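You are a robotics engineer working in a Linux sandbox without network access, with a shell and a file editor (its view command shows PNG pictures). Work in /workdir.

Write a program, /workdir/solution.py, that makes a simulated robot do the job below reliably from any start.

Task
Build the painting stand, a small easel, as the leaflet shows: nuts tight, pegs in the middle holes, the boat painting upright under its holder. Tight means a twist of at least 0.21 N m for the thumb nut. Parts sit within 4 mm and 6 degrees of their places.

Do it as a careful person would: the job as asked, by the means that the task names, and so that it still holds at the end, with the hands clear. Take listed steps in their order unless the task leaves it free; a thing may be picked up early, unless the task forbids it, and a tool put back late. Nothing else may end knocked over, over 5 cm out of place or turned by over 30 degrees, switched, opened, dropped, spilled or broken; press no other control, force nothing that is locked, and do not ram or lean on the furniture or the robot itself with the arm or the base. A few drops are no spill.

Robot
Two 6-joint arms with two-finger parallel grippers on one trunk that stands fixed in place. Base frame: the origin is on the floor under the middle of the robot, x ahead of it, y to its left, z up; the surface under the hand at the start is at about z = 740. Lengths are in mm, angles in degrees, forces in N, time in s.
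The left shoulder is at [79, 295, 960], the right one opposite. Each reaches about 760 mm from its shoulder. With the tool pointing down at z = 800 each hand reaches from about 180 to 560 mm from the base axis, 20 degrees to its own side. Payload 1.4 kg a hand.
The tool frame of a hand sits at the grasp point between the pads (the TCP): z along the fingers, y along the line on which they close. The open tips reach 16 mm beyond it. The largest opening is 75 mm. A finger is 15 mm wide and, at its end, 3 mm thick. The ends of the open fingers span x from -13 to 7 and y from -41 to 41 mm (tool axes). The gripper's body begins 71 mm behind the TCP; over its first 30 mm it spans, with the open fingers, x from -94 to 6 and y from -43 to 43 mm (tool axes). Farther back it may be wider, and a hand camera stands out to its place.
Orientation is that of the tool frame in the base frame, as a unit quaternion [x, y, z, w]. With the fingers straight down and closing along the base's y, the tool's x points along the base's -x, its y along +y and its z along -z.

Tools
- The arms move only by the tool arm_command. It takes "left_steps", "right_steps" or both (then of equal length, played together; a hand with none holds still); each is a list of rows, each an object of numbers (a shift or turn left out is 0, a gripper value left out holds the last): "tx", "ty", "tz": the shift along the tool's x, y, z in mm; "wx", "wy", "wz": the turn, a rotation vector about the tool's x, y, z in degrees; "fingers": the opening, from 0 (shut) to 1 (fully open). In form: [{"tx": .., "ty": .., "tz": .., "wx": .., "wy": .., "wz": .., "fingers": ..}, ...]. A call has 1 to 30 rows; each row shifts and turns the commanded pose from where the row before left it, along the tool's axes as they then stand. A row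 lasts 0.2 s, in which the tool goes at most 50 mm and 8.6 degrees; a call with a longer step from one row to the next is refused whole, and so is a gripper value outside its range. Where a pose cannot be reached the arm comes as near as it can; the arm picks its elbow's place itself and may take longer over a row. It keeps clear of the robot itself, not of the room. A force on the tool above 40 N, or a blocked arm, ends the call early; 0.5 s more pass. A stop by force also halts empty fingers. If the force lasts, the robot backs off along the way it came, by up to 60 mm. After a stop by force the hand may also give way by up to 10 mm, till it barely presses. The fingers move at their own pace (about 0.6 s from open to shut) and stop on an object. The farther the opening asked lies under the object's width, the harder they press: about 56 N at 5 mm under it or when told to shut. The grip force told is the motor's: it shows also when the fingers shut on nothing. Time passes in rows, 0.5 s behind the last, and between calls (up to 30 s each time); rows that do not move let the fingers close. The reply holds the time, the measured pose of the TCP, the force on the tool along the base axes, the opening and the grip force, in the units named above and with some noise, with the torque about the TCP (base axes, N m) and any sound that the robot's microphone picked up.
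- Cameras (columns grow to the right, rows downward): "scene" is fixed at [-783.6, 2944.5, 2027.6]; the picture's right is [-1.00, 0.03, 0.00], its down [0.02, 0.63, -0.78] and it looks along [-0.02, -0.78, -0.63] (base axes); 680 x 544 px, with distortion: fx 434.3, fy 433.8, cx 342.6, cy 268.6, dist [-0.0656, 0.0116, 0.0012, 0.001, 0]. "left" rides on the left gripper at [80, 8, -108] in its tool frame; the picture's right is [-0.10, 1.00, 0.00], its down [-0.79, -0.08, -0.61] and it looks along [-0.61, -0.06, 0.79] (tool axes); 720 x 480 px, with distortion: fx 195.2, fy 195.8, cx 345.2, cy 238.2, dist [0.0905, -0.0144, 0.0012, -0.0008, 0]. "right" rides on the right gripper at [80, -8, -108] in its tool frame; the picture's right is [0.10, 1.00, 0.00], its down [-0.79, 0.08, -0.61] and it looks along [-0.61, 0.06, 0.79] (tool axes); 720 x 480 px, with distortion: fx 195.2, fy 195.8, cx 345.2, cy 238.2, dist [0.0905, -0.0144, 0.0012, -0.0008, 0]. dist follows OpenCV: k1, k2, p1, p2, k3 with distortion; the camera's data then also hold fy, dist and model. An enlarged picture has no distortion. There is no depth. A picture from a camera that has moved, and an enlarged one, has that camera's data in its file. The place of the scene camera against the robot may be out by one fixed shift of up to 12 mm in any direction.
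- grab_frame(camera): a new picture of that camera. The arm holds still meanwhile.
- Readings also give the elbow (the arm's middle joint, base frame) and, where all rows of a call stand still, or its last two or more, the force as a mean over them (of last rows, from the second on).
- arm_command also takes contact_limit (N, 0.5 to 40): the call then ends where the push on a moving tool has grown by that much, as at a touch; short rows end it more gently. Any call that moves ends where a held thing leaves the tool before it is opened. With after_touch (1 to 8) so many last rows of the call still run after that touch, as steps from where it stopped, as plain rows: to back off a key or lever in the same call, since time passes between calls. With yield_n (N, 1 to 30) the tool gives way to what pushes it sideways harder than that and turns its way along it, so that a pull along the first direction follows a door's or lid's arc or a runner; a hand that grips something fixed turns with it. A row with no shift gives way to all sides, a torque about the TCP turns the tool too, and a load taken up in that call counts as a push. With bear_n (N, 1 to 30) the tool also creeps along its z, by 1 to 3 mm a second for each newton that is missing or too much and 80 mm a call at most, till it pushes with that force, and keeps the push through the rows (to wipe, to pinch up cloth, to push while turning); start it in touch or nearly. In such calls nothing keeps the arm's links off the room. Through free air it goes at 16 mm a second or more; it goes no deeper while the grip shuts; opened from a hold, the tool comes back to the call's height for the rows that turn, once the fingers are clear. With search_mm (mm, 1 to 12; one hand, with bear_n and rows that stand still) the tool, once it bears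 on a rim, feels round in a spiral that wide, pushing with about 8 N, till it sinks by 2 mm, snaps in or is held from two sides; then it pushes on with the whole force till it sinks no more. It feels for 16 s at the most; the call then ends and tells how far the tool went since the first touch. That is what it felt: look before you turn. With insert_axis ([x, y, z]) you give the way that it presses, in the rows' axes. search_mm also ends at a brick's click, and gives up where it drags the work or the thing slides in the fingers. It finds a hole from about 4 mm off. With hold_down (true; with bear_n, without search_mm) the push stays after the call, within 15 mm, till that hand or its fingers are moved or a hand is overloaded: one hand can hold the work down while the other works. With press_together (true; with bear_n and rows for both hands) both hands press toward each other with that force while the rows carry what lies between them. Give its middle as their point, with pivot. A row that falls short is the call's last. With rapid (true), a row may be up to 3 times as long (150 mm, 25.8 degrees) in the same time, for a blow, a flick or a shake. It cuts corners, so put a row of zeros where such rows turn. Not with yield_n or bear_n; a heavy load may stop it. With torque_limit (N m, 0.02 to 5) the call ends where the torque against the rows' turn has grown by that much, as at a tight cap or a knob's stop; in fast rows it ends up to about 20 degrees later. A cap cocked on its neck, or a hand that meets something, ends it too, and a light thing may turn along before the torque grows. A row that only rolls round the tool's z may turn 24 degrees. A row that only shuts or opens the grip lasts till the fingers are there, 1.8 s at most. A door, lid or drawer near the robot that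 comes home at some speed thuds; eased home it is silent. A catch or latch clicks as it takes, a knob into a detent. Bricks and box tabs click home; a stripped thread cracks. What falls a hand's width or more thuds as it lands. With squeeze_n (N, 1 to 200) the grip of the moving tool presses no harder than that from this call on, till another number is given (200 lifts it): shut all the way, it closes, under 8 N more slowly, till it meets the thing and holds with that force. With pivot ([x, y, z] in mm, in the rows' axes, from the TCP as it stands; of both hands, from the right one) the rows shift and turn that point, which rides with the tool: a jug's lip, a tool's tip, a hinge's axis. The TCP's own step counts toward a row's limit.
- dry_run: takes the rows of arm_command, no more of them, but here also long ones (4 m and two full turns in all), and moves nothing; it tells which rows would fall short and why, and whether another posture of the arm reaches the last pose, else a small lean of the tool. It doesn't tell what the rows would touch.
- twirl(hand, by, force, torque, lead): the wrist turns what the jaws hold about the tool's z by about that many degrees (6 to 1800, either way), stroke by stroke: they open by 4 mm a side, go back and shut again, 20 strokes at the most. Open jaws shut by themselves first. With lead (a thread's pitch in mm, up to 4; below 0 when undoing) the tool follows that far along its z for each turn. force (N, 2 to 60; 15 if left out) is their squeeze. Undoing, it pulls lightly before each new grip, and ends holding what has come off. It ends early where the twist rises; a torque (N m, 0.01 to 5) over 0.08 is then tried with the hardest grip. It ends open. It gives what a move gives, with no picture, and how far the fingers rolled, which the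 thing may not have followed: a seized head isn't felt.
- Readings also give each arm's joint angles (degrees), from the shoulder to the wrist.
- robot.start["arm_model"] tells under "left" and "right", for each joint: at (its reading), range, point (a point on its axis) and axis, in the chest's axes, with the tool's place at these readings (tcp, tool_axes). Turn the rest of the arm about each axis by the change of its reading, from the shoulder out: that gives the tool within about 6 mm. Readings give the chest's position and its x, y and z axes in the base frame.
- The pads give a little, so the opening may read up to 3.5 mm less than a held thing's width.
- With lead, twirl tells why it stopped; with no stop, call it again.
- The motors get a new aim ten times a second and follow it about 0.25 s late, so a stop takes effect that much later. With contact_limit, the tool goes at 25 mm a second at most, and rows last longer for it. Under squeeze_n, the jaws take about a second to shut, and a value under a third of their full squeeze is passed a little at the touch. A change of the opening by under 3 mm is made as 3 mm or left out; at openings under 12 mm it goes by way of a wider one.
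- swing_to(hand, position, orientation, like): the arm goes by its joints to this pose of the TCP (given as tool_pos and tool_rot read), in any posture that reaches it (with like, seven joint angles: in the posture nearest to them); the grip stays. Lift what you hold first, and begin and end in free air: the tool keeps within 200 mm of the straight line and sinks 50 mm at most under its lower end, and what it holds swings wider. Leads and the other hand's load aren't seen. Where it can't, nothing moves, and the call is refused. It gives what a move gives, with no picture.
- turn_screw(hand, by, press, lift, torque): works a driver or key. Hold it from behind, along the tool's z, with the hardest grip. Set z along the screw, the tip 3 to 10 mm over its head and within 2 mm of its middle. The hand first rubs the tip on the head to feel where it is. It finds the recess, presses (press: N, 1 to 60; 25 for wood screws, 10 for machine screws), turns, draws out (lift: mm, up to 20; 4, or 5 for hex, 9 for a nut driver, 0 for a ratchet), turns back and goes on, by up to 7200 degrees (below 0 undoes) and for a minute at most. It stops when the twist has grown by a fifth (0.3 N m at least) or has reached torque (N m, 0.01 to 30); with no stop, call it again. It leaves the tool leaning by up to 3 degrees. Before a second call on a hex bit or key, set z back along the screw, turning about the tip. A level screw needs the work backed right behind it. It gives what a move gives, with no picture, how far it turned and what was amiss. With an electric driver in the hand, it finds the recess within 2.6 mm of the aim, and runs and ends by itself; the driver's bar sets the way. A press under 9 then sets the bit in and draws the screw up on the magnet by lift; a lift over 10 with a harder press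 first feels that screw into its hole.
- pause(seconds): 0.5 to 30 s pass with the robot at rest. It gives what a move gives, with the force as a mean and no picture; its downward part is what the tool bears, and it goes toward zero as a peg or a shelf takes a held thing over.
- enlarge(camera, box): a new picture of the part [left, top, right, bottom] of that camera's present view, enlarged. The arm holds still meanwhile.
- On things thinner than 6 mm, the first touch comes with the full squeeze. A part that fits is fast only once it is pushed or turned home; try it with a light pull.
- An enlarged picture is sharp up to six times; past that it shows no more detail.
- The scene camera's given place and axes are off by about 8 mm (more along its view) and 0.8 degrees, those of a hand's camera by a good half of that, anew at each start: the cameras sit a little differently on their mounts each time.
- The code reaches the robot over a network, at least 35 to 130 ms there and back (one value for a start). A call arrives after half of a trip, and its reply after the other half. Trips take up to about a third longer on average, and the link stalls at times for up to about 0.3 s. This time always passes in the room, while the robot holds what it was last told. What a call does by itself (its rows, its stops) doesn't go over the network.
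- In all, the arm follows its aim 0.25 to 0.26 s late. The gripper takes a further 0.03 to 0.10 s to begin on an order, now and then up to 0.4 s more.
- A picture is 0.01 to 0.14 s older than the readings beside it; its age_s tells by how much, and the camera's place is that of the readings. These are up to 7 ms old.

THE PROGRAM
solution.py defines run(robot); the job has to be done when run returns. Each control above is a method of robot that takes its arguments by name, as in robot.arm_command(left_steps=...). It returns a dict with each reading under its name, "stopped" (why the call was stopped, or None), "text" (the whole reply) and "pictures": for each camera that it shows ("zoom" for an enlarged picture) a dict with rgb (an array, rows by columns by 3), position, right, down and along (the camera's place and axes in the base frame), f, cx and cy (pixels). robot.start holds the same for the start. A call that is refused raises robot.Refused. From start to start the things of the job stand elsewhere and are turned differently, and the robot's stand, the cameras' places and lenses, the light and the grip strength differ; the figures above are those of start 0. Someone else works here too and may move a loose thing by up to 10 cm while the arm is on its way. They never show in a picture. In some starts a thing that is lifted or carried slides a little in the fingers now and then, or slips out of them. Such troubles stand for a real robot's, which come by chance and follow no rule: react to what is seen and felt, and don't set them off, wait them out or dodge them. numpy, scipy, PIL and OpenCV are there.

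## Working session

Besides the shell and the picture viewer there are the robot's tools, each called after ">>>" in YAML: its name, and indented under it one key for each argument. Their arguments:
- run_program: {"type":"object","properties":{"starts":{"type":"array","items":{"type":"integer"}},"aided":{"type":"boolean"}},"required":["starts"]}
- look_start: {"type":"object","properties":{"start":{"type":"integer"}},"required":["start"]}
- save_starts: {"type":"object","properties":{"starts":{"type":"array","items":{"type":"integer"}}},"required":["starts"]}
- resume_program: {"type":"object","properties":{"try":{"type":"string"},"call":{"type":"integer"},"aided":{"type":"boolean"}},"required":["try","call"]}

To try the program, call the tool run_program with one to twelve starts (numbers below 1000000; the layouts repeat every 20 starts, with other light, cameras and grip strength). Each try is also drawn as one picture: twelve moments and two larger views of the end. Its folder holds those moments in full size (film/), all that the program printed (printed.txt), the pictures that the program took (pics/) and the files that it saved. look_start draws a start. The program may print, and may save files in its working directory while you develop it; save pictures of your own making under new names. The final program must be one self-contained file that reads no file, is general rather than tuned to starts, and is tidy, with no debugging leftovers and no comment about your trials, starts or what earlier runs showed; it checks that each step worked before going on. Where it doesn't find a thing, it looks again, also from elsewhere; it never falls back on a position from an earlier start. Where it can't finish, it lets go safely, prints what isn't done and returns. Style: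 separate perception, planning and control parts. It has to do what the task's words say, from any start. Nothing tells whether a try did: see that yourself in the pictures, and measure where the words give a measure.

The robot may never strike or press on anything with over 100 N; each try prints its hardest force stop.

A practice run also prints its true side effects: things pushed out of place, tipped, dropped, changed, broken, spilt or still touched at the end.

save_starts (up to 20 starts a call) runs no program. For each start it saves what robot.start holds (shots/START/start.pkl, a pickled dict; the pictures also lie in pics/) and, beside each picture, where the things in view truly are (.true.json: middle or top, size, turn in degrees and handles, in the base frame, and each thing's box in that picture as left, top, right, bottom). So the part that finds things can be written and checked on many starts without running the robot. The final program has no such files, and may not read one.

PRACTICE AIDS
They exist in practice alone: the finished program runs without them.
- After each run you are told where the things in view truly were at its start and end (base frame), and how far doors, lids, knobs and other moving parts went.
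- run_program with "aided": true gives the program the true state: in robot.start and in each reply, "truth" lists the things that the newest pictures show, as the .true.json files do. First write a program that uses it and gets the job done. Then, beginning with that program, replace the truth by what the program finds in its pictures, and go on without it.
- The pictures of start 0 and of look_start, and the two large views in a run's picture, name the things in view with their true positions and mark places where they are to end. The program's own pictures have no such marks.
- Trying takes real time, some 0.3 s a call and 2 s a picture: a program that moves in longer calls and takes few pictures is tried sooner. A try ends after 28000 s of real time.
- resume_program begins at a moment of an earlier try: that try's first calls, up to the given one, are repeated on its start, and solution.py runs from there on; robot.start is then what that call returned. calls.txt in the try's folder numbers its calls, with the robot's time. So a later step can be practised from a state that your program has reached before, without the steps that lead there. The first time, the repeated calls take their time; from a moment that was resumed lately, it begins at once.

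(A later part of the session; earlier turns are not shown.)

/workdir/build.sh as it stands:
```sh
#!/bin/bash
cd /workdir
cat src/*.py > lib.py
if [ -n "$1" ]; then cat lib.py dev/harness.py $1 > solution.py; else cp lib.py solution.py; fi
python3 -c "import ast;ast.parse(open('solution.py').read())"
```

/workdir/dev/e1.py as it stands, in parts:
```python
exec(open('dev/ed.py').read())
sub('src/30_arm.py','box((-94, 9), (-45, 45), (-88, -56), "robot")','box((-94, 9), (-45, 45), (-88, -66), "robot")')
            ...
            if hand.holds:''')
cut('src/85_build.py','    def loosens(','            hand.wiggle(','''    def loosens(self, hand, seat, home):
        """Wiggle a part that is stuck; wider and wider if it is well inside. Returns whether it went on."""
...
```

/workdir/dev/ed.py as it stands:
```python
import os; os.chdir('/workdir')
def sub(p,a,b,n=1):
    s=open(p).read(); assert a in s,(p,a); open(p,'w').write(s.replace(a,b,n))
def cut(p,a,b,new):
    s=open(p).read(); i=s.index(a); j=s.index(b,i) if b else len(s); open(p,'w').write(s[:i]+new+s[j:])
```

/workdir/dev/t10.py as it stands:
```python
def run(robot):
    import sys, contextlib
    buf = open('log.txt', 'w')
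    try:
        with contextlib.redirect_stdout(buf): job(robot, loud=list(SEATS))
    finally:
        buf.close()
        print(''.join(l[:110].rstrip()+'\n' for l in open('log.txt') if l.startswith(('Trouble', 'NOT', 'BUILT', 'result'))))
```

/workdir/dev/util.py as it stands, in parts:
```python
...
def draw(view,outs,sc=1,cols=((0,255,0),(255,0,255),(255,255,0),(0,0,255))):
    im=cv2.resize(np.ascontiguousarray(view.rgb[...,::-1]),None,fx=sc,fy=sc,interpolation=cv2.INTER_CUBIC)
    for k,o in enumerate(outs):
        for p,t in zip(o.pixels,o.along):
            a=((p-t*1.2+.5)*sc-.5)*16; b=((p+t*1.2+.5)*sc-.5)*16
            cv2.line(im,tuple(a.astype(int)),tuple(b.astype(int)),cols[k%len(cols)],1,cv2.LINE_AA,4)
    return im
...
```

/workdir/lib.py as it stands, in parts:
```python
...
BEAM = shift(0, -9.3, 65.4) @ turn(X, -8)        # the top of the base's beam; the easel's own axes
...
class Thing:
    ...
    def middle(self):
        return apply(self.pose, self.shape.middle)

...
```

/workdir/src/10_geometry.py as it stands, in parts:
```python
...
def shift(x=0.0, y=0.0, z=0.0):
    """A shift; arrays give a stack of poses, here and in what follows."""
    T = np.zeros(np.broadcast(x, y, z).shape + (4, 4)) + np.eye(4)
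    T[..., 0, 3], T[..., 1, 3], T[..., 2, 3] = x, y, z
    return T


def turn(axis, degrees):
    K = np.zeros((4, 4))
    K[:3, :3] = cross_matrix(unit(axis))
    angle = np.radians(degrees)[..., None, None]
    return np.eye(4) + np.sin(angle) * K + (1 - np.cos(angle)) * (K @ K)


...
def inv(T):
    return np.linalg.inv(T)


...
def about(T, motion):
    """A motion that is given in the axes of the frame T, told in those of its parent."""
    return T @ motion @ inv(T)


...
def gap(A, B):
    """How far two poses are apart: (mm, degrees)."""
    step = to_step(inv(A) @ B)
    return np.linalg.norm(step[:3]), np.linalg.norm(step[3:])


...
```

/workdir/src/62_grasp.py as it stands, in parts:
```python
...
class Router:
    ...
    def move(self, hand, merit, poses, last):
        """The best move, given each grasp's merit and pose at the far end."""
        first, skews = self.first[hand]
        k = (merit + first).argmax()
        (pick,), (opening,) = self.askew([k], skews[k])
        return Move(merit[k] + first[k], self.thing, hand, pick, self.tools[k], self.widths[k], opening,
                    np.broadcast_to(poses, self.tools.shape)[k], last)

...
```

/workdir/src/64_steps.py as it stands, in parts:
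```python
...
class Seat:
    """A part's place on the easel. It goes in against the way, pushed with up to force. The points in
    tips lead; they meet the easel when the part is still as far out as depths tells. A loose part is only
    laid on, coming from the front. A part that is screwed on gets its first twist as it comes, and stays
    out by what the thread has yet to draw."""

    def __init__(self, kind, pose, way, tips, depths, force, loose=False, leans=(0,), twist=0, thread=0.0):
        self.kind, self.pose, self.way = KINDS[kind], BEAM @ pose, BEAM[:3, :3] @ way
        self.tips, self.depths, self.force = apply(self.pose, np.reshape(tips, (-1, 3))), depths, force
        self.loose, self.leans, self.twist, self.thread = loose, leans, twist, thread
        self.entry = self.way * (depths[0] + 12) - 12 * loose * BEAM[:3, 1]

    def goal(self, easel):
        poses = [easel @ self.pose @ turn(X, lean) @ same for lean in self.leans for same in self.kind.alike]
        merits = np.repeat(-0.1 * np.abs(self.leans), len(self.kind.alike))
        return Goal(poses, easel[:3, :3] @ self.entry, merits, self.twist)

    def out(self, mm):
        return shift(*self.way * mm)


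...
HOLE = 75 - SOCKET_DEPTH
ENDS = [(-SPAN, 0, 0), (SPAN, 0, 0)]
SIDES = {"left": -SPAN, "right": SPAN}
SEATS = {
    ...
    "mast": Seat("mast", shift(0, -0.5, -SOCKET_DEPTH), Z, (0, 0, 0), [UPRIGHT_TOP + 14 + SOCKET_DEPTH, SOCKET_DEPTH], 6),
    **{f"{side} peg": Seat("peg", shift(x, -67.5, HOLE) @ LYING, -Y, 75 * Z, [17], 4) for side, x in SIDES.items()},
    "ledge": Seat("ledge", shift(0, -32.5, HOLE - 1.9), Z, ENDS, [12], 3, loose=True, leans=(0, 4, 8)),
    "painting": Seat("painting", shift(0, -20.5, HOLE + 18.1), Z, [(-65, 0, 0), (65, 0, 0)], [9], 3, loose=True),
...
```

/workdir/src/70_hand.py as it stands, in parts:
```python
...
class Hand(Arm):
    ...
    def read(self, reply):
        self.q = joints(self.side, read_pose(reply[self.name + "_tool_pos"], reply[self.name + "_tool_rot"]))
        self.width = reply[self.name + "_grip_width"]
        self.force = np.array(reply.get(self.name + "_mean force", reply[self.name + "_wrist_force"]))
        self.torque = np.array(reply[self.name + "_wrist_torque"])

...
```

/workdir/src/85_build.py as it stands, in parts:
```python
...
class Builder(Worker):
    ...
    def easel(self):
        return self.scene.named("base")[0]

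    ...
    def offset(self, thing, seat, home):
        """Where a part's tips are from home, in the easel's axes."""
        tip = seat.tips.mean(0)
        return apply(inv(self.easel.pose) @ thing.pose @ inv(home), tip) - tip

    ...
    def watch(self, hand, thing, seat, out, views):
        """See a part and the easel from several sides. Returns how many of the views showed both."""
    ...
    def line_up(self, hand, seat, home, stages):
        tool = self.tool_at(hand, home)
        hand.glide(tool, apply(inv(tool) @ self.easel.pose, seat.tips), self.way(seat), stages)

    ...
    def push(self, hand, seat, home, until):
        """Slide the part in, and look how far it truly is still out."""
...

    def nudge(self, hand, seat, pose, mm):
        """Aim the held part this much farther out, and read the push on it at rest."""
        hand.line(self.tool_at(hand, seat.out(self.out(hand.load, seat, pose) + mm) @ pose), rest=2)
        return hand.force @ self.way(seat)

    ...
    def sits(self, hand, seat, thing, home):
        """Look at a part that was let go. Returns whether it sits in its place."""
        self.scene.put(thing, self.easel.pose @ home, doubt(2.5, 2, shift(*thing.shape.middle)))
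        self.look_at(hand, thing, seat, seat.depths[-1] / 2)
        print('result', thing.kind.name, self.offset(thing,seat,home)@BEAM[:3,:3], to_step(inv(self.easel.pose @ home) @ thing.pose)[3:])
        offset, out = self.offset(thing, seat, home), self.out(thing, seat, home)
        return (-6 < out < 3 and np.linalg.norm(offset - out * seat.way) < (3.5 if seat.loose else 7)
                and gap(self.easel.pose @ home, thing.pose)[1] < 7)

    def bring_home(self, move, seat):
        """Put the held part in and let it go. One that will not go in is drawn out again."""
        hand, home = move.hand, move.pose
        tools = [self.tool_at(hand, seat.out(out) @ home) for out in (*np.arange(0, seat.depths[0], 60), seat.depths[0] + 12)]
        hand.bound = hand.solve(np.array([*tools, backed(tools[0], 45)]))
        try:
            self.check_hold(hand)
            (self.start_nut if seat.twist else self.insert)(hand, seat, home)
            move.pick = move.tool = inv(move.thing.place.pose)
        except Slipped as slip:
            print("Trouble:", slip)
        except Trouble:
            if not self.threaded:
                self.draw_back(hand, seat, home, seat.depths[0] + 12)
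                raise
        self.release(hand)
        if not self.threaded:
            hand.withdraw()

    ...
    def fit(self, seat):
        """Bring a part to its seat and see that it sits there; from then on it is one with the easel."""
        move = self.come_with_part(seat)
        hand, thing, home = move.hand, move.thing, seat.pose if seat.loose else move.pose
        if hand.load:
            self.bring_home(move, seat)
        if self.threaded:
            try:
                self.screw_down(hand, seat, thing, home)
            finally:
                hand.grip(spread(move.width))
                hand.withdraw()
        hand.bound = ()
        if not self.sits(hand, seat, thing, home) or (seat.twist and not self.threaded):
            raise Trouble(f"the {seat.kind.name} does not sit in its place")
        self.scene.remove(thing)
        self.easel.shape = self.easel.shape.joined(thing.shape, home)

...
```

View /workdir/v/a.png

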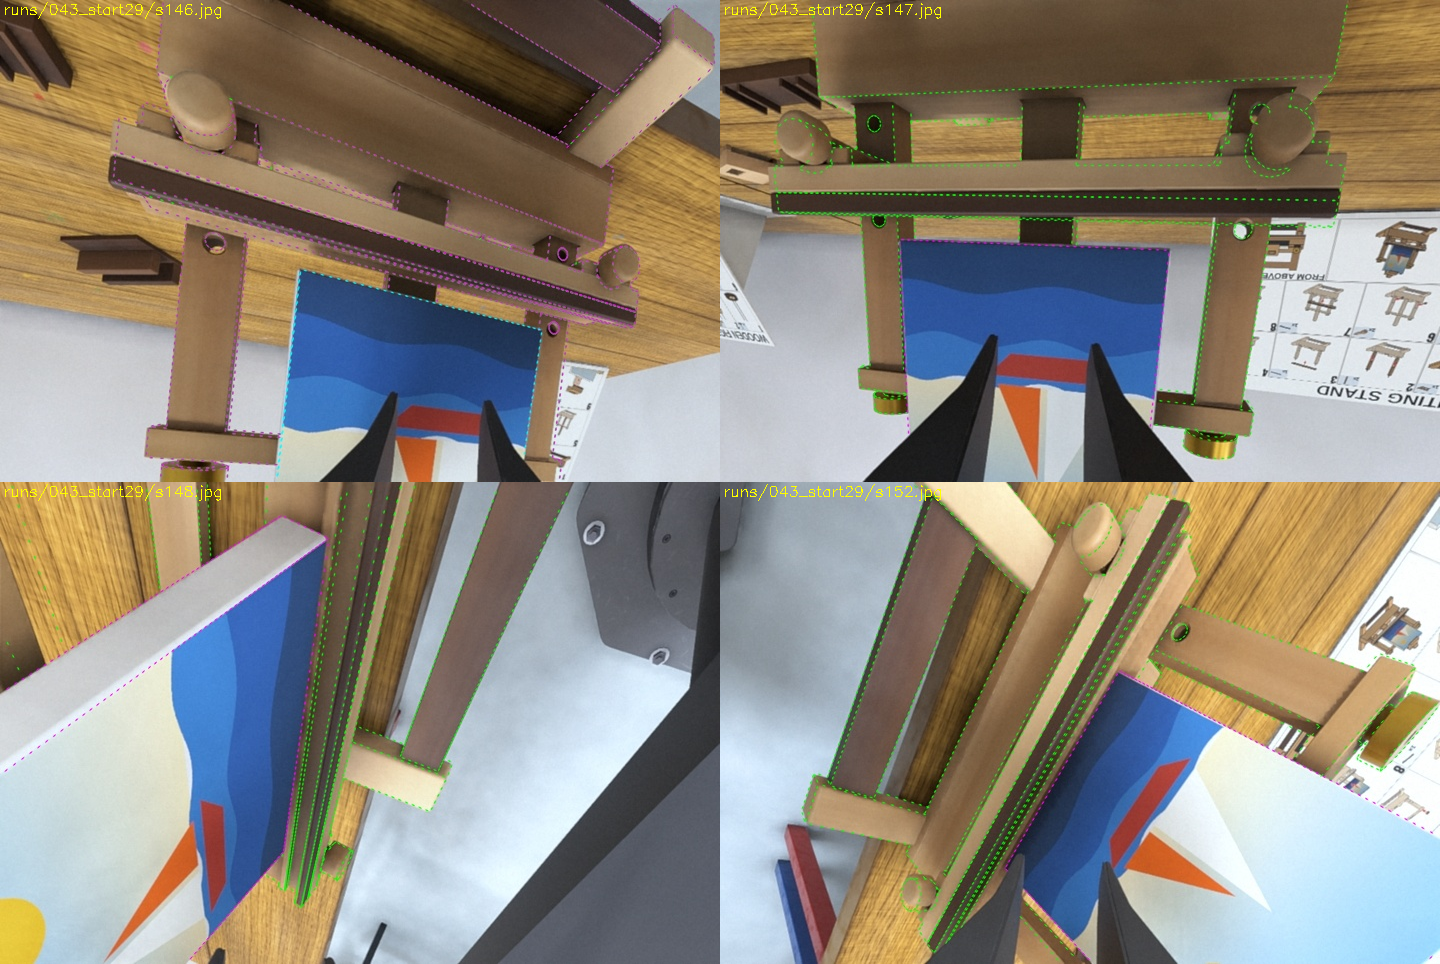

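```bash
cd /workdir && grep -h "result peg" runs/04[0123]*/log.txt | head -14;  grep -h "result \(mast\|rail\|nut\|upright\)" runs/04[23]*/log.txt | sort -k2,2 -s | awk 'NR%2' | head -24; cat src/42_fit.py; sed -n 75,135p src/40_view.py
```

```text
result peg [1.1 2.  1. ] [2.8 0.8 0.2]
result peg [-2.1  2.6 -1.1] [ 2.6 -1.7 -0.1]
result peg [1.4 1.4 0.9] [2.3 0.8 0.1]
result peg [ 2.2  2.1 -0.3] [0.2 0.1 0.2]
result peg [-1.4  2.6 -0.4] [ 3.5 -0.4  0.1]
result peg [-2.8  2.6 -0.6] [-0.4 -0.8 -0.1]
result peg [2.9 2.  0.1] [ 2.  -1.   0.4]
result peg [ 2.3  1.5 -0.7] [-0.8  0.7 -0. ]
result peg [-2.4  2.9 -0.6] [ 2.2 -1.7  0. ]
result peg [-3.8  2.9 -2.2] [-0.9 -0.9 -0.1]
result peg [-2.5  3.3 -0.8] [ 1.2 -0.6  0.1]
result peg [-2.2  2.8 -0.4] [ 0.7  0.4 -0. ]
result peg [-1.2  1.   1.6] [ 2.3 -0.6  0. ]
result peg [4.9 1.3 1.1] [ 3.  -0.6 -0.2]
result mast [-2.5 -0.2  1. ] [-0.1  0.1 -0.3]
result mast [0.6 0.8 0.5] [-0.2 -0.  -0.1]
result nut [-1.1 -0.6 -0.3] [ 0.4 -0.7  1.1]
result nut [-0.8  1.4 -1.9] [-0.7 -0.3  0.4]
result nut [-0.6  0.5  0.1] [ 0.4 -0.7 -0.3]
result nut [-1.5  0.8 -0.8] [ 0.2 -0.9  0.4]
result nut [-0.8  0.1 -0.6] [-0.5 -0.6  2.1]
result rail [0.8 0.4 0.9] [ 2.1 -0.1  0.4]
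result rail [ 0.7 -0.1  0.2] [ 0.3  0.3 -0.2]
result rail [ 1.   0.4 -1.1] [-0.1  1.1 -0.3]
result upright [-0.   0.2  0.4] [-0.8  0.1 -0.3]
result upright [-0.2  0.5  1.1] [-0.7 -0.2  1.1]
result upright [-0.2  0.1  1. ] [ 0.  -0.  -0.1]
result upright [0.1 0.2 2.5] [-0.5  0.2  0.2]
result upright [0.3 0.1 1.4] [-0.5 -0.2  1.5]
result upright [-0.4 -0.2  0.8] [-0.4 -0.1  0.1]


class Fit:
    """A part's pose as a picture tells it. information is about steps of the pose in its own
    frame; found is the share of the due edge points that the picture shows."""

    def __init__(self, pose, information, found, count):
        self.pose, self.information, self.found, self.count = pose, information, found, count


def carry(T):
    """The matrix that tells a small step of a frame as a step of its parent frame."""
    R = T[:3, :3]
    return np.block([[R, math.radians(1) * cross_matrix(T[:3, 3]) @ R], [np.zeros((3, 3)), R]])


def doubt(mm, degrees, axes=np.eye(4)):
    """The covariance of a pose that is unsure by so much along and about the axes of a frame."""
    sigma = np.r_[np.broadcast_to(mm, 3), np.broadcast_to(degrees, 3)]
    return carry(axes) @ np.diag(sigma ** 2.0) @ carry(axes).T


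def polish(view, shape, pose, expected, covariance, others, reaches):
    """Draw the part's edges onto the nearest fitting ones of the picture."""
    stiffness = np.linalg.inv(covariance)
    fit = Fit(pose, np.zeros((6, 6)), 0.0, 0)
    for reach in reaches:
        outline = Outline(view, shape, pose, others)
        if len(outline.pixels) < 8:
            break
        offsets, weights = outline.peaks(reach)
        slopes = np.stack([((view.project(apply(pose @ from_step(nudge), outline.local)) - outline.pixels)
                            * outline.normal).sum(1) for nudge in np.eye(6) * 0.02], 1) / 0.02
        strayed = to_step(inv(expected) @ pose)
        finest = max(0.8, reach / 8, 0.3 * view.f[0] / np.linalg.norm(apply(pose, outline.local) - view.pose[:3, 3], axis=1).mean())
        step = np.zeros(6)
        for width in np.geomspace(reach / 2, finest, 8):
            misses = offsets - (slopes @ step)[:, None]
            belief = weights * np.exp(-0.5 * (misses / width) ** 2)
            support = belief.max(1)
            belief /= belief.sum(1, keepdims=True) + 0.15
            belief *= outline.share[:, None] / width ** 2
            information = slopes.T * belief.sum(1) @ slopes
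            step = np.linalg.solve(information + stiffness,
                                   slopes.T @ (belief * offsets).sum(1) - stiffness @ strayed)
        pose = pose @ from_step(step)
        due = np.clip(np.linalg.norm(outline.step, axis=1) / 2.5, 0.2, 1) * outline.share ** 0.7
        fit = Fit(pose, information, float(support @ due / due.sum()), len(support))
    return fit


def slides(view, shape, pose, others, reach, count):
    """The poses, slid across the picture by up to reach pixels, whose outlines lie best on edges."""
    outline = Outline(view, shape, pose, others, spacing=9.0)
    if len(outline.pixels) < 8:
        return []
    coarse = max(1.5, reach / 14)
    tones = cv2.resize(view.tones / CONTRAST.astype(np.float32), None, fx=1 / coarse, fy=1 / coarse,
                       interpolation=cv2.INTER_AREA)
    n = int(reach / coarse) + 1
    slopes = [np.pad(cv2.Sobel(tones, -1, dx, 1 - dx) / 4, ((n + 1,) * 2, (n + 1,) * 2, (0, 0))) for dx in (1, 0)]
    score = np.zeros((2 * n + 1, 2 * n + 1))
    for (u, v), normal, step in zip(((outline.pixels + 0.5) / coarse).astype(int) + 1, outline.normal, outline.step):
        patch = np.s_[v:v + 2 * n + 1, u:u + 2 * n + 1]
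        due = np.linalg.norm(step)
        seen = (slopes[0][patch] * normal[0] + slopes[1][patch] * normal[1]) @ (step / due)
        score += np.tanh(np.maximum(seen, -0.3 * seen) / 1.5) * min(due / 2.5, 1)
    rows, cols = np.nonzero(score == ndimage.maximum_filter(score, 3))
    centre = apply(pose, outline.local.mean(0))
    pixel = view.project(centre)
    depth = (centre - view.pose[:3, 3]) @ view.pose[:3, 2]
    poses = []
    for k in np.argsort(-score[rows, cols])[:count]:
        here, there = view.rays([pixel, pixel + (np.array([cols[k], rows[k]]) - n) * coarse])
        poses.append(shift(*(there - here) * depth) @ pose)
    return poses


def fit_part(view, shape, expected, covariance, others=()):
    """The best fit of a part near its expected pose; covariance tells how near."""
    spread = np.sqrt(np.linalg.eigvalsh((carry(shift(*-shape.middle)) @ covariance
                                         @ carry(shift(*-shape.middle)).T)[:3, :3])[-1])
    distance = np.linalg.norm(apply(expected, shape.middle) - view.pose[:3, 3])
    reach = float(np.clip(2.5 * spread * view.f[0] / distance, 4, 110))
    starts = [expected] + (slides(view, shape, expected, others, reach, 3) if reach > 6 else [])
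    first = int(np.clip(reach / 2, 5, 16))
    stiffness = np.linalg.inv(covariance)

    def merit(fit):
        strayed = to_step(inv(expected) @ fit.pose)
        return fit.found - 0.003 * strayed @ stiffness @ strayed

    best = max((polish(view, shape, start, expected, covariance, others, (first, 5)) for start in starts), key=merit)
    return polish(view, shape, best.pose, expected, covariance, others, (4, 3))
        self.view = view
        eye = view.pose[:3, 3]
        a, b, n0, n1 = shape.edges.transpose(1, 0, 2)
        to_eye = apply(inv(pose), eye) - (a + b) / 2
        sees0, sees1 = (n0 * to_eye).sum(1) > 0, (n1 * to_eye).sum(1) > 0
        opening = np.arange(len(a)) >= shape.first_opening
        rounded = ((n0 * n1).sum(1) > 0.85) & ~opening
        shown = np.where(rounded, sees0 != sees1, sees0 | sees1)
        shown[opening] = ((n0 * to_eye).sum(1) > 0.25 * np.linalg.norm(to_eye, axis=1))[opening]
        length = np.linalg.norm(view.project(apply(pose, a)) - view.project(apply(pose, b)), axis=1)
        counts = np.where(shown & (length > 1), np.clip(np.round(length / spacing), 1, 90), 0).astype(int)
        edge = np.repeat(np.arange(len(a)), counts)
        share = (np.arange(len(edge)) - np.repeat(np.cumsum(counts) - counts, counts) + 0.5) / counts[edge]
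        local = a[edge] + (b - a)[edge] * share[:, None]
        points = apply(pose, local)
        pixels = view.project(points)
        along = view.project(apply(pose, local + (b - a)[edge] * 1e-3)) - pixels
        along /= np.linalg.norm(along, axis=1, keepdims=True) + 1e-12
        normal = np.c_[-along[:, 1], along[:, 0]]
        keep = np.flatnonzero(view.shows(pixels))
        step = np.zeros((0, 3))
        if len(keep):
            rays = np.vstack([points[keep] - eye, view.rays(pixels[keep] + 2 * normal[keep]),
                              view.rays(pixels[keep] - 2 * normal[keep])])
            reach, tone, material = trace([(shape, pose), *others], eye, rays)
            reach, tone, material = reach.reshape(3, -1), tone.reshape(3, -1, 3), material.reshape(3, -1)
            step = tone[1] - tone[2]
            step[opening[edge[keep]]] = (0.9, 0, 0)
            free = (1 - reach[0]) * np.linalg.norm(rays[:len(keep)], axis=1) < 0.8
            free &= np.abs(step).sum(1) > 1e-3
            hidden = material == "robot"
            free &= hidden[1] != hidden[2] if shape.solids[0].tone == "robot" else ~hidden.any(0)
            keep, step = keep[free], step[free] / CONTRAST
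        self.local, self.pixels, self.normal, self.along = local[keep], pixels[keep], normal[keep], along[keep]
        self.step, edge = step, edge[keep]
        self.share = np.minimum(length[edge] / spacing, 1) / (1 + np.bincount(edge)[edge] / 8)

    def evidence(self, reach):
        """How much like the due edge the picture is at whole pixels to either side of each point."""
        offsets = np.arange(-reach - 3, reach + 4)
        line = self.pixels[:, None] + offsets[:, None] * self.normal[:, None]
        profile = sum(self.view.sample(line + k * self.along[:, None]) for k in (-2.5, -0.8, 0.8, 2.5))
        profile /= 4 * CONTRAST
        near, wide = profile[:, 4:-2] - profile[:, 2:-4], profile[:, 6:] - profile[:, :-6]
        due = np.linalg.norm(self.step, axis=1)[:, None]
        size = np.linalg.norm(near, axis=2)
        agrees = (near * self.step[:, None]).sum(2) / (size * due + 1e-9)
        trust = np.clip(due / 2.5, 0, 0.9)
        lasting = np.clip((near * wide).sum(2) / (size * size + 1e-9), 0.2, 1.3)
        return size, size * lasting * (1 - trust + trust * np.clip(agrees + 0.2, 0, 1))

    def peaks(self, reach):
        """Likely edges beside each point: (offsets in pixels, weights from 0 to 1)."""
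        size, worth = self.evidence(reach + 1)
        before, here, after = size[:, :-2], size[:, 1:-1], size[:, 2:]
        weight = np.where((here > before) & (here >= after), worth[:, 1:-1] ** 2, 0)
        offset = np.arange(-reach, reach + 1) + (after - before) / (2 * (2 * here - before - after) + 1e-9)
        best = np.argsort(-weight, axis=1)[:, :4]
        weight = np.take_along_axis(weight, best, 1)
        weight = weight / (weight + 1) * (weight / (weight[:, :1] + 1e-9)) ** 0.5
        return np.clip(np.take_along_axis(offset, best, 1), -reach - 1, reach + 1), weight
```

```bash
cd /workdir && cat > /tmp/e.py <<'E'
exec(open('dev/ed.py').read())
s='src/64_steps.py'
sub(s,'''    out by what the thread has yet to draw."""''','''    out by what the thread has yet to draw. Once let go, a part may sag."""''')
sub(s,"twist=0, thread=0.0):","twist=0, thread=0.0, sag=np.eye(4)):")
sub(s,"self.loose, self.leans, self.twist, self.thread = loose, leans, twist, thread","self.loose, self.leans, self.twist, self.thread, self.sag = loose, leans, twist, thread, sag")
sub(s,"SIDES = {","DROOP = about(BEAM @ shift(0, -9.5, HOLE), turn(X, 3))      # the pegs have play in their holes\nSIDES = {")
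sub(s,"75 * Z, [17], 4)","75 * Z, [17], 4, sag=DROOP)")
sub(s,"leans=(0, 4, 8))","leans=(0, 4, 8), sag=DROOP)")
b='src/85_build.py'
sub(b,'''    def nudge(self, hand, seat, pose, mm):''','''    def centre(self, hand, seat, home):
        """Lift and set down again a part that nothing guides sideways, till it is seen to be in the middle."""
        for _ in range(3):
            self.watch(hand.other, hand.load, seat, 0, 2)
            print('  centre',self.offset(hand.load, seat, home)@BEAM[:3,:3])
            if abs(self.offset(hand.load, seat, home)[0]) < 1:
                break
            self.line_up(hand, seat, home, (6, 4, 2))
            self.push(hand, seat, home, -5)

    def nudge(self, hand, seat, pose, mm):''')
sub(b,'''            move.pick = move.tool = inv(move.thing.place.pose)
''','''            if seat.kind.name == "painting":
                self.centre(hand, seat, home)
            move.pick = move.tool = inv(move.thing.place.pose)
''')
sub(b,'''        return (-6 < out < 3 and np.linalg.norm(offset - out * seat.way) < (3.5 if seat.loose else 7)
                and gap(self.easel.pose @ home, thing.pose)[1] < 7)''','''        centred = abs(offset[0]) < 3 and abs(offset[1]) < 5 if seat.loose else np.linalg.norm(offset - out * seat.way) < 7
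        return centred and -6 < out < 3 and gap(self.easel.pose @ home, thing.pose)[1] < 7''')
sub(b,"move.thing, seat.pose if seat.loose else move.pose","move.thing, seat.sag @ (seat.pose if seat.loose else move.pose)")
E
python3 /tmp/e.py && ./build.sh dev/t10.py; grep -n "def about" -A4 src/10_geometry.py
```

```text
60:def about(T, motion):
61-    """A motion that is given in the axes of the frame T, told in those of its parent."""
62-    return T @ motion @ inv(T)
63-
64-
```

>>> run_program:
  starts: [49,53,57,42,45,46]

```text
start 49: the program ran to its end; ended at 1775 s after 1041 calls; force stops 0; side effects: none; picture: runs/044_start49/film.png
truly, at the start (base frame, mm): easel base middle [501.0, -118.0, 775.0], turned 93.0 degrees; easel upright middle [421.0, 224.0, 749.0], turned -6.0 degrees; ledge peg middle [409.0, -289.0, 758.0], turned -87.0 degrees; easel upright middle [490.0, 224.0, 749.0], turned 0.0 degrees; ledge peg middle [412.0, -350.0, 758.0], turned -87.0 degrees; easel mast middle [346.0, 212.0, 746.0], turned -3.0 degrees; cross rail middle [536.0, 235.0, 747.0], turned 94.0 degrees; canvas ledge middle [639.0, 253.0, 755.0], turned -95.0 degrees; canvas holder middle [554.0, -536.0, 751.0], turned 116.0 degrees; boat painting middle [680.0, -321.0, 836.0], turned -80.0 degrees; thumb nut middle [344.0, -73.0, 747.0], turned 97.0 degrees; thumb nut middle [505.0, -426.0, 747.0], turned 2.0 degrees; peg rest middle [406.0, -319.0, 749.0], turned -87.0 degrees
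truly, at the end (base frame, mm): easel base middle [353.0, -78.0, 774.0], turned -83.0 degrees; easel upright middle [339.0, 21.0, 870.0], turned 97.0 degrees; ledge peg middle [330.0, -182.0, 842.0], turned -83.0 degrees; easel upright middle [363.0, -177.0, 871.0], turned 97.0 degrees; ledge peg middle [305.0, 17.0, 842.0], turned -84.0 degrees; easel mast middle [358.0, -78.0, 919.0], turned -83.0 degrees; cross rail middle [363.0, -77.0, 961.0], turned 97.0 degrees; canvas ledge middle [316.0, -82.0, 855.0], turned -83.0 degrees; canvas holder middle [362.0, -77.0, 1041.0], turned -83.0 degrees; boat painting middle [340.0, -78.0, 949.0], turned -83.0 degrees; thumb nut middle [376.0, -176.0, 975.0], turned 127.0 degrees; thumb nut middle [352.0, 22.0, 975.0], turned 91.0 degrees; peg rest middle [406.0, -322.0, 749.0], turned -86.0 degrees
result upright [0.1 0.4 0.8] [-0.3 -0.   0.2]
result upright [-0.3  0.4  0.8] [-0.1  0.1  0.2]
result rail [ 0.5 -0.5 -0.3] [-0.1  0.3  0.1]
result nut [-1.2 -0.8  0.2] [-0.5  0.6  2.3]
result nut [-0.8  0.2 -0.2] [-0.5 -0.4  0.8]
result mast [0.2 0.3 0.7] [ 0.3  0.  -0.2]
result peg [ 3.6  1.2 -0.1] [-0.6 -0.2  0.2]
result peg [ 1.9 -4.8 -0.2] [2.  0.5 0.6]
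Trouble: the peg does not sit in its place
result peg [ 1.9 -4.9  0.6] [ 3.4 -2.1  0.5]
result peg [ 2.2  1.3 -0.3] [0.2 1.7 0.3]
Trouble: the ledge has slipped out of the fingers
result ledge [-1.   0.2 -1.1] [0.3 0.1 0.1]
result painting [-0.6  1.3 -0.1] [ 0.2 -0.1  0.6]
result holder [ 0.2  3.  -2.6] [-1.4 -0.2 -0.5]
BUILT

start 53: the program ran to its end; ended at 2124 s after 1080 calls; force stops 0; side effects: none; picture: runs/044_start53/film.png
truly, at the start (base frame, mm): easel base middle [491.0, -129.0, 775.0], turned 79.0 degrees; easel upright middle [440.0, 163.0, 749.0], turned -4.0 degrees; ledge peg middle [500.0, -348.0, 758.0], turned -91.0 degrees; easel upright middle [500.0, 154.0, 749.0], turned -6.0 degrees; ledge peg middle [500.0, -409.0, 758.0], turned -91.0 degrees; easel mast middle [381.0, 225.0, 746.0], turned 0.0 degrees; cross rail middle [559.0, 174.0, 747.0], turned -89.0 degrees; canvas ledge middle [629.0, 168.0, 755.0], turned -83.0 degrees; canvas holder middle [387.0, -519.0, 751.0], turned -14.0 degrees; boat painting middle [641.0, -428.0, 836.0], turned -63.0 degrees; thumb nut middle [337.0, -325.0, 747.0], turned 145.0 degrees; thumb nut middle [648.0, -534.0, 747.0], turned -9.0 degrees; peg rest middle [496.0, -379.0, 749.0], turned -91.0 degrees
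truly, at the end (base frame, mm): easel base middle [353.0, -116.0, 774.0], turned -94.0 degrees; easel upright middle [358.0, -16.0, 870.0], turned 86.0 degrees; ledge peg middle [324.0, -14.0, 842.0], turned -92.0 degrees; easel upright middle [345.0, -216.0, 870.0], turned 86.0 degrees; ledge peg middle [311.0, -215.0, 842.0], turned -94.0 degrees; easel mast middle [358.0, -117.0, 919.0], turned -94.0 degrees; cross rail middle [363.0, -117.0, 961.0], turned -94.0 degrees; canvas ledge middle [316.0, -115.0, 855.0], turned -94.0 degrees; canvas holder middle [362.0, -116.0, 1041.0], turned -94.0 degrees; boat painting middle [341.0, -116.0, 949.0], turned -93.0 degrees; thumb nut middle [358.0, -217.0, 975.0], turned 113.0 degrees; thumb nut middle [370.0, -17.0, 975.0], turned 31.0 degrees; peg rest middle [496.0, -378.0, 749.0], turned -91.0 degrees; slotted rest middle [640.0, -429.0, 755.0], turned -63.0 degrees
Trouble: the upright has slipped out of the fingers
result upright [0.2 0.2 1. ] [-0.4  0.   0.1]
result upright [ 0.2  2.1 -0.5] [-1.1  0.3  0.1]
result rail [0.5 2.2 2.1] [-0.6  0.3  0.8]
result nut [-1.4 -0.3 -0.4] [-0.5 -0.3  1.4]
result nut [-0.   0.  -0.6] [ 0.6 -0.9  0.9]
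result mast [0.5 3.7 1.2] [0.7 0.  0.4]
result peg [ 1.4  1.4 -0.7] [ 0.  -1.2  0. ]
Trouble: the peg does not show on the easel
Trouble: the peg does not show on the easel
result peg [1.9 1.6 0.3] [ 0.6 -2.3  0. ]
result peg [0.9 1.2 0.1] [-0.9  0.  -0.1]
result ledge [ 0.8 -0.  -1.3] [ 0.3 -0.1 -0.2]
result painting [-0.6  1.5  0. ] [0.5 0.1 1.1]
result holder [-0.1  3.2 -1.3] [-4.9 -0.2 -1. ]
BUILT

start 57: the program ran to its end; ended at 1755 s after 1015 calls; force stops 0; side effects: none; picture: runs/044_start57/film.png
truly, at the start (base frame, mm): easel base middle [306.0, -144.0, 775.0], turned 169.0 degrees; easel upright middle [263.0, 207.0, 749.0], turned -7.0 degrees; ledge peg middle [350.0, -319.0, 758.0], turned -83.0 degrees; easel upright middle [324.0, 158.0, 749.0], turned 2.0 degrees; ledge peg middle [358.0, -380.0, 758.0], turned -83.0 degrees; easel mast middle [186.0, 227.0, 746.0], turned 0.0 degrees; cross rail middle [381.0, 254.0, 747.0], turned 85.0 degrees; canvas ledge middle [481.0, 212.0, 755.0], turned -96.0 degrees; canvas holder middle [281.0, -539.0, 751.0], turned -119.0 degrees; boat painting middle [489.0, -398.0, 836.0], turned -85.0 degrees; thumb nut middle [241.0, -315.0, 747.0], turned -100.0 degrees; thumb nut middle [215.0, -385.0, 747.0], turned 55.0 degrees; peg rest middle [350.0, -350.0, 749.0], turned -83.0 degrees; slotted rest middle [489.0, -398.0, 755.0], turned -85.0 degrees; leaflet middle [648.0, 168.0, 873.0], turned -87.0 degrees
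truly, at the end (base frame, mm): easel base middle [355.0, -107.0, 775.0], turned -90.0 degrees; easel upright middle [354.0, -7.0, 871.0], turned 90.0 degrees; ledge peg middle [321.0, -207.0, 844.0], turned -91.0 degrees; easel upright middle [355.0, -207.0, 871.0], turned 90.0 degrees; ledge peg middle [320.0, -7.0, 844.0], turned -89.0 degrees; easel mast middle [362.0, -107.0, 920.0], turned 90.0 degrees; cross rail middle [368.0, -108.0, 962.0], turned 90.0 degrees; canvas ledge middle [321.0, -107.0, 856.0], turned -90.0 degrees; canvas holder middle [369.0, -107.0, 1042.0], turned -90.0 degrees; boat painting middle [345.0, -107.0, 950.0], turned -89.0 degrees; thumb nut middle [369.0, -7.0, 976.0], turned -146.0 degrees; thumb nut middle [370.0, -207.0, 976.0], turned 171.0 degrees; peg rest middle [350.0, -349.0, 749.0], turned -83.0 degrees; slotted rest middle [488.0, -398.0, 755.0], turned -85.0 degrees
result upright [0.4 0.8 1. ] [-0.  -0.2  0.2]
result upright [ 0.3 -1.4 -0.6] [-0.7  0.2  0.1]
result rail [0.4 0.2 0.6] [-0.3 -0.2  0. ]
result nut [-0.  -0.5 -0.6] [ 0.6 -0.1  0.1]
result nut [-0.4 -0.2  0.6] [-0.8  0.5  0. ]
result mast [1.5 1.8 1. ] [ 0.1  0.  -0.5]
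result peg [1.3 1.5 2.1] [-0.9  1.5 -0.4]
result peg [-0.8  0.7  1.4] [0.3 1.  0.3]
result ledge [-1.4  1.  -1.1] [ 0.3  0.  -0.2]
result painting [-1.2  2.4 -0.7] [1.2 0.1 1.3]
result holder [ 0.9  3.6 -0.9] [-5.3 -0.3 -0.7]
BUILT

start 42: the program ran to its end; ended at 2345 s after 1481 calls; force stops 0; side effects: easel peg rest tipped; easel peg rest on the floor; picture: runs/044_start42/film.png
truly, at the start (base frame, mm): easel base middle [462.0, 46.0, 775.0], turned -179.0 degrees; easel upright middle [394.0, 341.0, 749.0], turned -1.0 degrees; ledge peg middle [526.0, -182.0, 758.0], turned -86.0 degrees; easel upright middle [450.0, 346.0, 749.0], turned -3.0 degrees; ledge peg middle [530.0, -243.0, 758.0], turned -86.0 degrees; easel mast middle [298.0, 368.0, 746.0], turned 4.0 degrees; cross rail middle [502.0, 365.0, 747.0], turned -92.0 degrees; canvas ledge middle [565.0, 345.0, 755.0], turned -93.0 degrees; canvas holder middle [332.0, -215.0, 751.0], turned -122.0 degrees; boat painting middle [657.0, -262.0, 836.0], turned -90.0 degrees; thumb nut middle [675.0, -30.0, 747.0], turned 89.0 degrees; thumb nut middle [394.0, -342.0, 747.0], turned -104.0 degrees; peg rest middle [524.0, -213.0, 749.0], turned -86.0 degrees
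truly, at the end (base frame, mm): easel base middle [348.0, 7.0, 775.0], turned -103.0 degrees; easel upright middle [370.0, 104.0, 871.0], turned 77.0 degrees; ledge peg middle [293.0, -83.0, 844.0], turned -99.0 degrees; easel upright middle [327.0, -90.0, 871.0], turned 77.0 degrees; ledge peg middle [336.0, 113.0, 844.0], turned -114.0 degrees; easel mast middle [356.0, 5.0, 920.0], turned -103.0 degrees; cross rail middle [361.0, 4.0, 962.0], turned 77.0 degrees; canvas ledge middle [315.0, 15.0, 856.0], turned -103.0 degrees; canvas holder middle [362.0, 3.0, 1042.0], turned -103.0 degrees; boat painting middle [339.0, 9.0, 950.0], turned -103.0 degrees; thumb nut middle [341.0, -94.0, 976.0], turned 101.0 degrees; thumb nut middle [385.0, 101.0, 977.0], turned -83.0 degrees
result upright [-0.4 -0.9  2. ] [-0.3  0.4  0.1]
Trouble: the upright and its place cannot be seen together
Trouble: the upright is not where it was
result upright [-0.3  0.4  1.1] [-0.   0.1  0.1]
result rail [0.4 0.4 0.1] [ 0.3  0.1 -0.2]
result nut [-0.9  0.5  1.2] [-0.1  0.3  0.7]
result nut [ 1.3 -0.3  2.6] [ 0.5 -0.   0.1]
result mast [0.3 1.3 1.4] [-0.  -0.1  0.2]
result peg [-1.6  3.9 -1. ] [-0.1  1.3  0.4]
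result peg [ 0.1  3.  -1.2] [-1.1 -1.5  0.2]
result ledge [-1.5  0.1 -0.4] [ 0.3  0.  -0. ]
result painting [-3.3  1.   0.3] [0.6 0.1 0.1]
Trouble: the painting does not sit in its place
result painting [-3.3  0.8  0.5] [0.5 0.  0.2]
result painting [-0.1 -2.3 -0.2] [-0.9  0.1 -0.2]
result holder [ 1.2  3.7 -2.1] [-3.5 -0.1  0.3]
BUILT

start 45: the program ran to its end; ended at 1737 s after 982 calls; force stops 0; side effects: none; picture: runs/044_start45/film.png
truly, at the start (base frame, mm): easel base middle [450.0, 92.0, 775.0], turned 89.0 degrees; easel upright middle [340.0, 406.0, 749.0], turned -4.0 degrees; ledge peg middle [414.0, -82.0, 758.0], turned -109.0 degrees; easel upright middle [408.0, 398.0, 749.0], turned 1.0 degrees; ledge peg middle [394.0, -140.0, 758.0], turned -109.0 degrees; easel mast middle [255.0, 369.0, 746.0], turned -8.0 degrees; cross rail middle [449.0, 398.0, 747.0], turned -90.0 degrees; canvas ledge middle [506.0, 411.0, 755.0], turned -88.0 degrees; canvas holder middle [463.0, -238.0, 751.0], turned 114.0 degrees; boat painting middle [639.0, -92.0, 836.0], turned -88.0 degrees; thumb nut middle [256.0, -282.0, 747.0], turned 136.0 degrees; peg rest middle [400.0, -109.0, 749.0], turned -109.0 degrees; leaflet middle [723.0, 418.0, 873.0], turned -78.0 degrees
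truly, at the end (base frame, mm): easel base middle [374.0, 120.0, 775.0], turned -98.0 degrees; easel upright middle [387.0, 218.0, 871.0], turned 82.0 degrees; ledge peg middle [327.0, 26.0, 843.0], turned -101.0 degrees; easel upright middle [361.0, 21.0, 871.0], turned 82.0 degrees; ledge peg middle [353.0, 224.0, 843.0], turned -97.0 degrees; easel mast middle [381.0, 119.0, 920.0], turned -98.0 degrees; cross rail middle [387.0, 117.0, 962.0], turned 82.0 degrees; canvas ledge middle [339.0, 124.0, 856.0], turned -98.0 degrees; canvas holder middle [388.0, 118.0, 1042.0], turned -98.0 degrees; boat painting middle [365.0, 121.0, 950.0], turned -98.0 degrees; thumb nut middle [375.0, 19.0, 976.0], turned -33.0 degrees; thumb nut middle [401.0, 217.0, 976.0], turned -172.0 degrees; peg rest middle [399.0, -110.0, 749.0], turned -109.0 degrees
result upright [0.1 0.5 1.1] [-0.3  0.  -0.1]
result upright [ 1.1  6.5 -1.3] [1.  0.  0.3]
result rail [-3.4  0.4 -0.4] [ 0.  -1.  -0.3]
result nut [-0.2 -0.4 -0.4] [-1.2  0.1  0. ]
result nut [-0.6 -0.1  0.6] [-0.7  0.3  0.7]
result mast [0.8 2.4 1. ] [-0.1 -0.  -0.6]
result peg [-0.9  1.3  0. ] [-0.3 -0.8 -0.2]
result peg [-1.7  3.3 -1. ] [ 1.7  0.7 -0.2]
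result ledge [-1.2  0.5 -0.9] [ 1.1  0.1 -0.4]
result painting [-0.4  1.3  0.2] [ 0.6  0.1 -1.3]
result holder [-0.2  2.9  0.1] [-2.3  0.4  0.8]
BUILT

start 46: the program ran to its end; ended at 1293 s after 802 calls; force stops 0; side effects: none; picture: runs/044_start46/film.png
truly, at the start (base frame, mm): easel base middle [495.0, 38.0, 775.0], turned -82.0 degrees; easel upright middle [359.0, 308.0, 749.0], turned 8.0 degrees; ledge peg middle [354.0, -206.0, 758.0], turned -79.0 degrees; easel upright middle [454.0, 298.0, 749.0], turned -4.0 degrees; ledge peg middle [365.0, -266.0, 758.0], turned -79.0 degrees; easel mast middle [288.0, 271.0, 746.0], turned 4.0 degrees; cross rail middle [500.0, 325.0, 747.0], turned -90.0 degrees; canvas ledge middle [557.0, 352.0, 755.0], turned -92.0 degrees; canvas holder middle [589.0, -393.0, 751.0], turned -167.0 degrees; boat painting middle [599.0, -236.0, 836.0], turned -78.0 degrees; thumb nut middle [299.0, -86.0, 747.0], turned 173.0 degrees; thumb nut middle [291.0, -326.0, 747.0], turned 35.0 degrees; peg rest middle [355.0, -237.0, 749.0], turned -79.0 degrees; slotted rest middle [599.0, -236.0, 755.0], turned -78.0 degrees
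truly, at the end (base frame, mm): easel base middle [334.0, 19.0, 775.0], turned -98.0 degrees; easel upright middle [347.0, 118.0, 871.0], turned 82.0 degrees; ledge peg middle [354.0, -206.0, 758.0], turned -79.0 degrees; easel upright middle [321.0, -80.0, 871.0], turned 82.0 degrees; ledge peg middle [365.0, -266.0, 758.0], turned -79.0 degrees; easel mast middle [260.0, 344.0, 746.0], turned 0.0 degrees; cross rail middle [347.0, 18.0, 962.0], turned -98.0 degrees; canvas ledge middle [557.0, 352.0, 755.0], turned -92.0 degrees; canvas holder middle [589.0, -393.0, 751.0], turned -167.0 degrees; boat painting middle [599.0, -236.0, 836.0], turned -78.0 degrees; thumb nut middle [291.0, 81.0, 747.0], turned -58.0 degrees; thumb nut middle [362.0, 116.0, 976.0], turned 160.0 degrees; peg rest middle [355.0, -237.0, 749.0], turned -79.0 degrees; slotted rest middle [599.0, -236.0, 755.0], turned -78.0 degrees
result upright [0.1 0.4 1.3] [ 0.1 -0.   0.1]
result upright [-0.1  0.5  1.2] [-0.   0.  -0.5]
result rail [-0.4 -0.4  0.4] [-0.   0.3  0. ]
Trouble: the nut has not stayed on its stud
Trouble: the nut does not show on the easel
result nut [-0.7 -0.3 -0.3] [0.1 0.4 0.7]
Trouble: no grasp brings the nut to its place
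Trouble: no grasp brings the nut to its place
Trouble: no grasp brings the nut to its place
Trouble: no grasp brings the nut to its place
Trouble: no grasp brings the nut to its place
Trouble: no grasp brings the nut to its place
Trouble: no grasp brings the nut to its place
NOT DONE right nut
```

```bash
cd /workdir; grep -v '^    \[' runs/044_start42/log.txt | grep -v "^  s[0-9]\|^  colours\|^  width\|^  pushed\|^   " | cut -c1-150; grep -n -i "thud\|sound" runs/044_start42/calls.txt | head; head -3 runs/044_start42/calls.txt | cut -c1-200
```

```text
[('base', 464, 39), ('leaflet', 759, 234), ('painting', 654, -270), ('painting rest', 654, -269), ('mast', 303, 362), ('upright', 455, 339), ('upright
CP survey call=30 t=50
[30] take base right m=13.0 last=True at [462.  50. 791.] z=[  2.   1. -10.] w=40.4 skew=0
CP base call=50 t=83
[50] take nut right m=3.3 last=False at [666. -44. 759.] z=[ 6.  4. -7.] w=28.0 skew=0
CP gather call=70 t=111
[70] take upright left m=9.1 last=True at [398. 326. 761.] z=[ 0.  3. -9.] w=24.0 skew=0
result upright [-0.4 -0.9  2. ] [-0.3  0.4  0.1]
CP left upright call=123 t=198
[123] take upright left m=8.5 last=True at [454. 329. 760.] z=[ 0.  5. -9.] w=24.0 skew=0
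  [196] stopped: stopped in row 3 (left hand): the arm was blocked; the commanded pose is now the measured one
Trouble: the upright and its place cannot be seen together
[311] put_away
Trouble: the upright is not where it was
[327] search upright[393. 257. 750.]
[331] take upright left m=8.6 last=True at [387. 247. 760.] z=[-2. -4. -9.] w=24.0 skew=0
result upright [-0.3  0.4  1.1] [-0.   0.1  0.1]
CP right upright call=377 t=610
[377] take rail left m=6.3 last=True at [506. 349. 759.] z=[ 0.  6. -8.] w=24.0 skew=0
result rail [0.4 0.4 0.1] [ 0.3  0.1 -0.2]
CP rail call=420 t=683
[420] take nut right m=4.1 last=True at [ 388. -358.  760.] z=[ 2.  6. -8.] w=28.0 skew=0
  [491] stopped: stopped in row 8 (right hand): the torque grew by the amount asked; the commanded pose is now the measured one
  [561] stopped: stopped in row 7 (right hand): the torque grew by the amount asked; the commanded pose is now the measured one
  [603] stopped: stopped in row 7 (right hand): the torque grew by the amount asked; the commanded pose is now the measured one
  [652] stopped: stopped in row 8 (right hand): the torque grew by the amount asked; the commanded pose is now the measured one
result nut [-0.9  0.5  1.2] [-0.1  0.3  0.7]
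CP left nut call=682 t=1107
[682] take nut right m=6.9 last=True at [ 430. -222.  763.] z=[  2.   2. -10.] w=28.0 skew=0
  [988] stopped: stopped in row 3 (right hand): the torque grew by the amount asked; the commanded pose is now the measured one
result nut [ 1.3 -0.3  2.6] [ 0.5 -0.   0.1]
CP right nut call=1008 t=1606
[1008] take mast left m=7.3 last=True at [297. 442. 759.] z=[  0.   0. -10.] w=30.0 skew=0
result mast [0.3 1.3 1.4] [-0.  -0.1  0.2]
CP mast call=1079 t=1723
[1079] take peg right m=10.7 last=True at [ 491. -253.  766.] z=[ 5.  0. -9.] w=20.0 skew=0
result peg [-1.6  3.9 -1. ] [-0.1  1.3  0.4]
CP left peg call=1126 t=1802
[1126] take peg right m=9.3 last=True at [ 488. -192.  763.] z=[ 6.  0. -8.] w=20.0 skew=0
result peg [ 0.1  3.  -1.2] [-1.1 -1.5  0.2]
CP right peg call=1167 t=1869
[1167] take ledge left m=4.2 last=True at [550. 339. 779.] z=[  0.  -0. -10.] w=5.0 skew=0
result ledge [-1.5  0.1 -0.4] [ 0.3  0.  -0. ]
CP ledge call=1216 t=1960
[1219] take painting right m=-5.3 last=True at [ 648. -326.  912.] z=[ 4.  9. -2.] w=16.0 skew=25
  centre [-2.   1.8  1. ]
  centre [-3.9  0.6  1.1]
  centre [-3.4  2.4  1.3]
result painting [-3.3  1.   0.3] [0.6 0.1 0.1]
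Trouble: the painting does not sit in its place
result painting [-3.3  0.8  0.5] [0.5 0.  0.2]
  centre [-0.  -1.8  0.6]
result painting [-0.1 -2.3 -0.2] [-0.9  0.1 -0.2]
CP painting call=1429 t=2257
[1429] take holder right m=11.0 last=True at [ 326. -228.  762.] z=[ 3.  5. -8.] w=52.0 skew=0
result holder [ 1.2  3.7 -2.1] [-3.5 -0.1  0.3]
CP holder call=1476 t=2330
BUILT
1 1.6 s pause
2 1.6 s grab_frame
3 1.8 s grab_frame
```

View /workdir/runs/044_start42/film.png

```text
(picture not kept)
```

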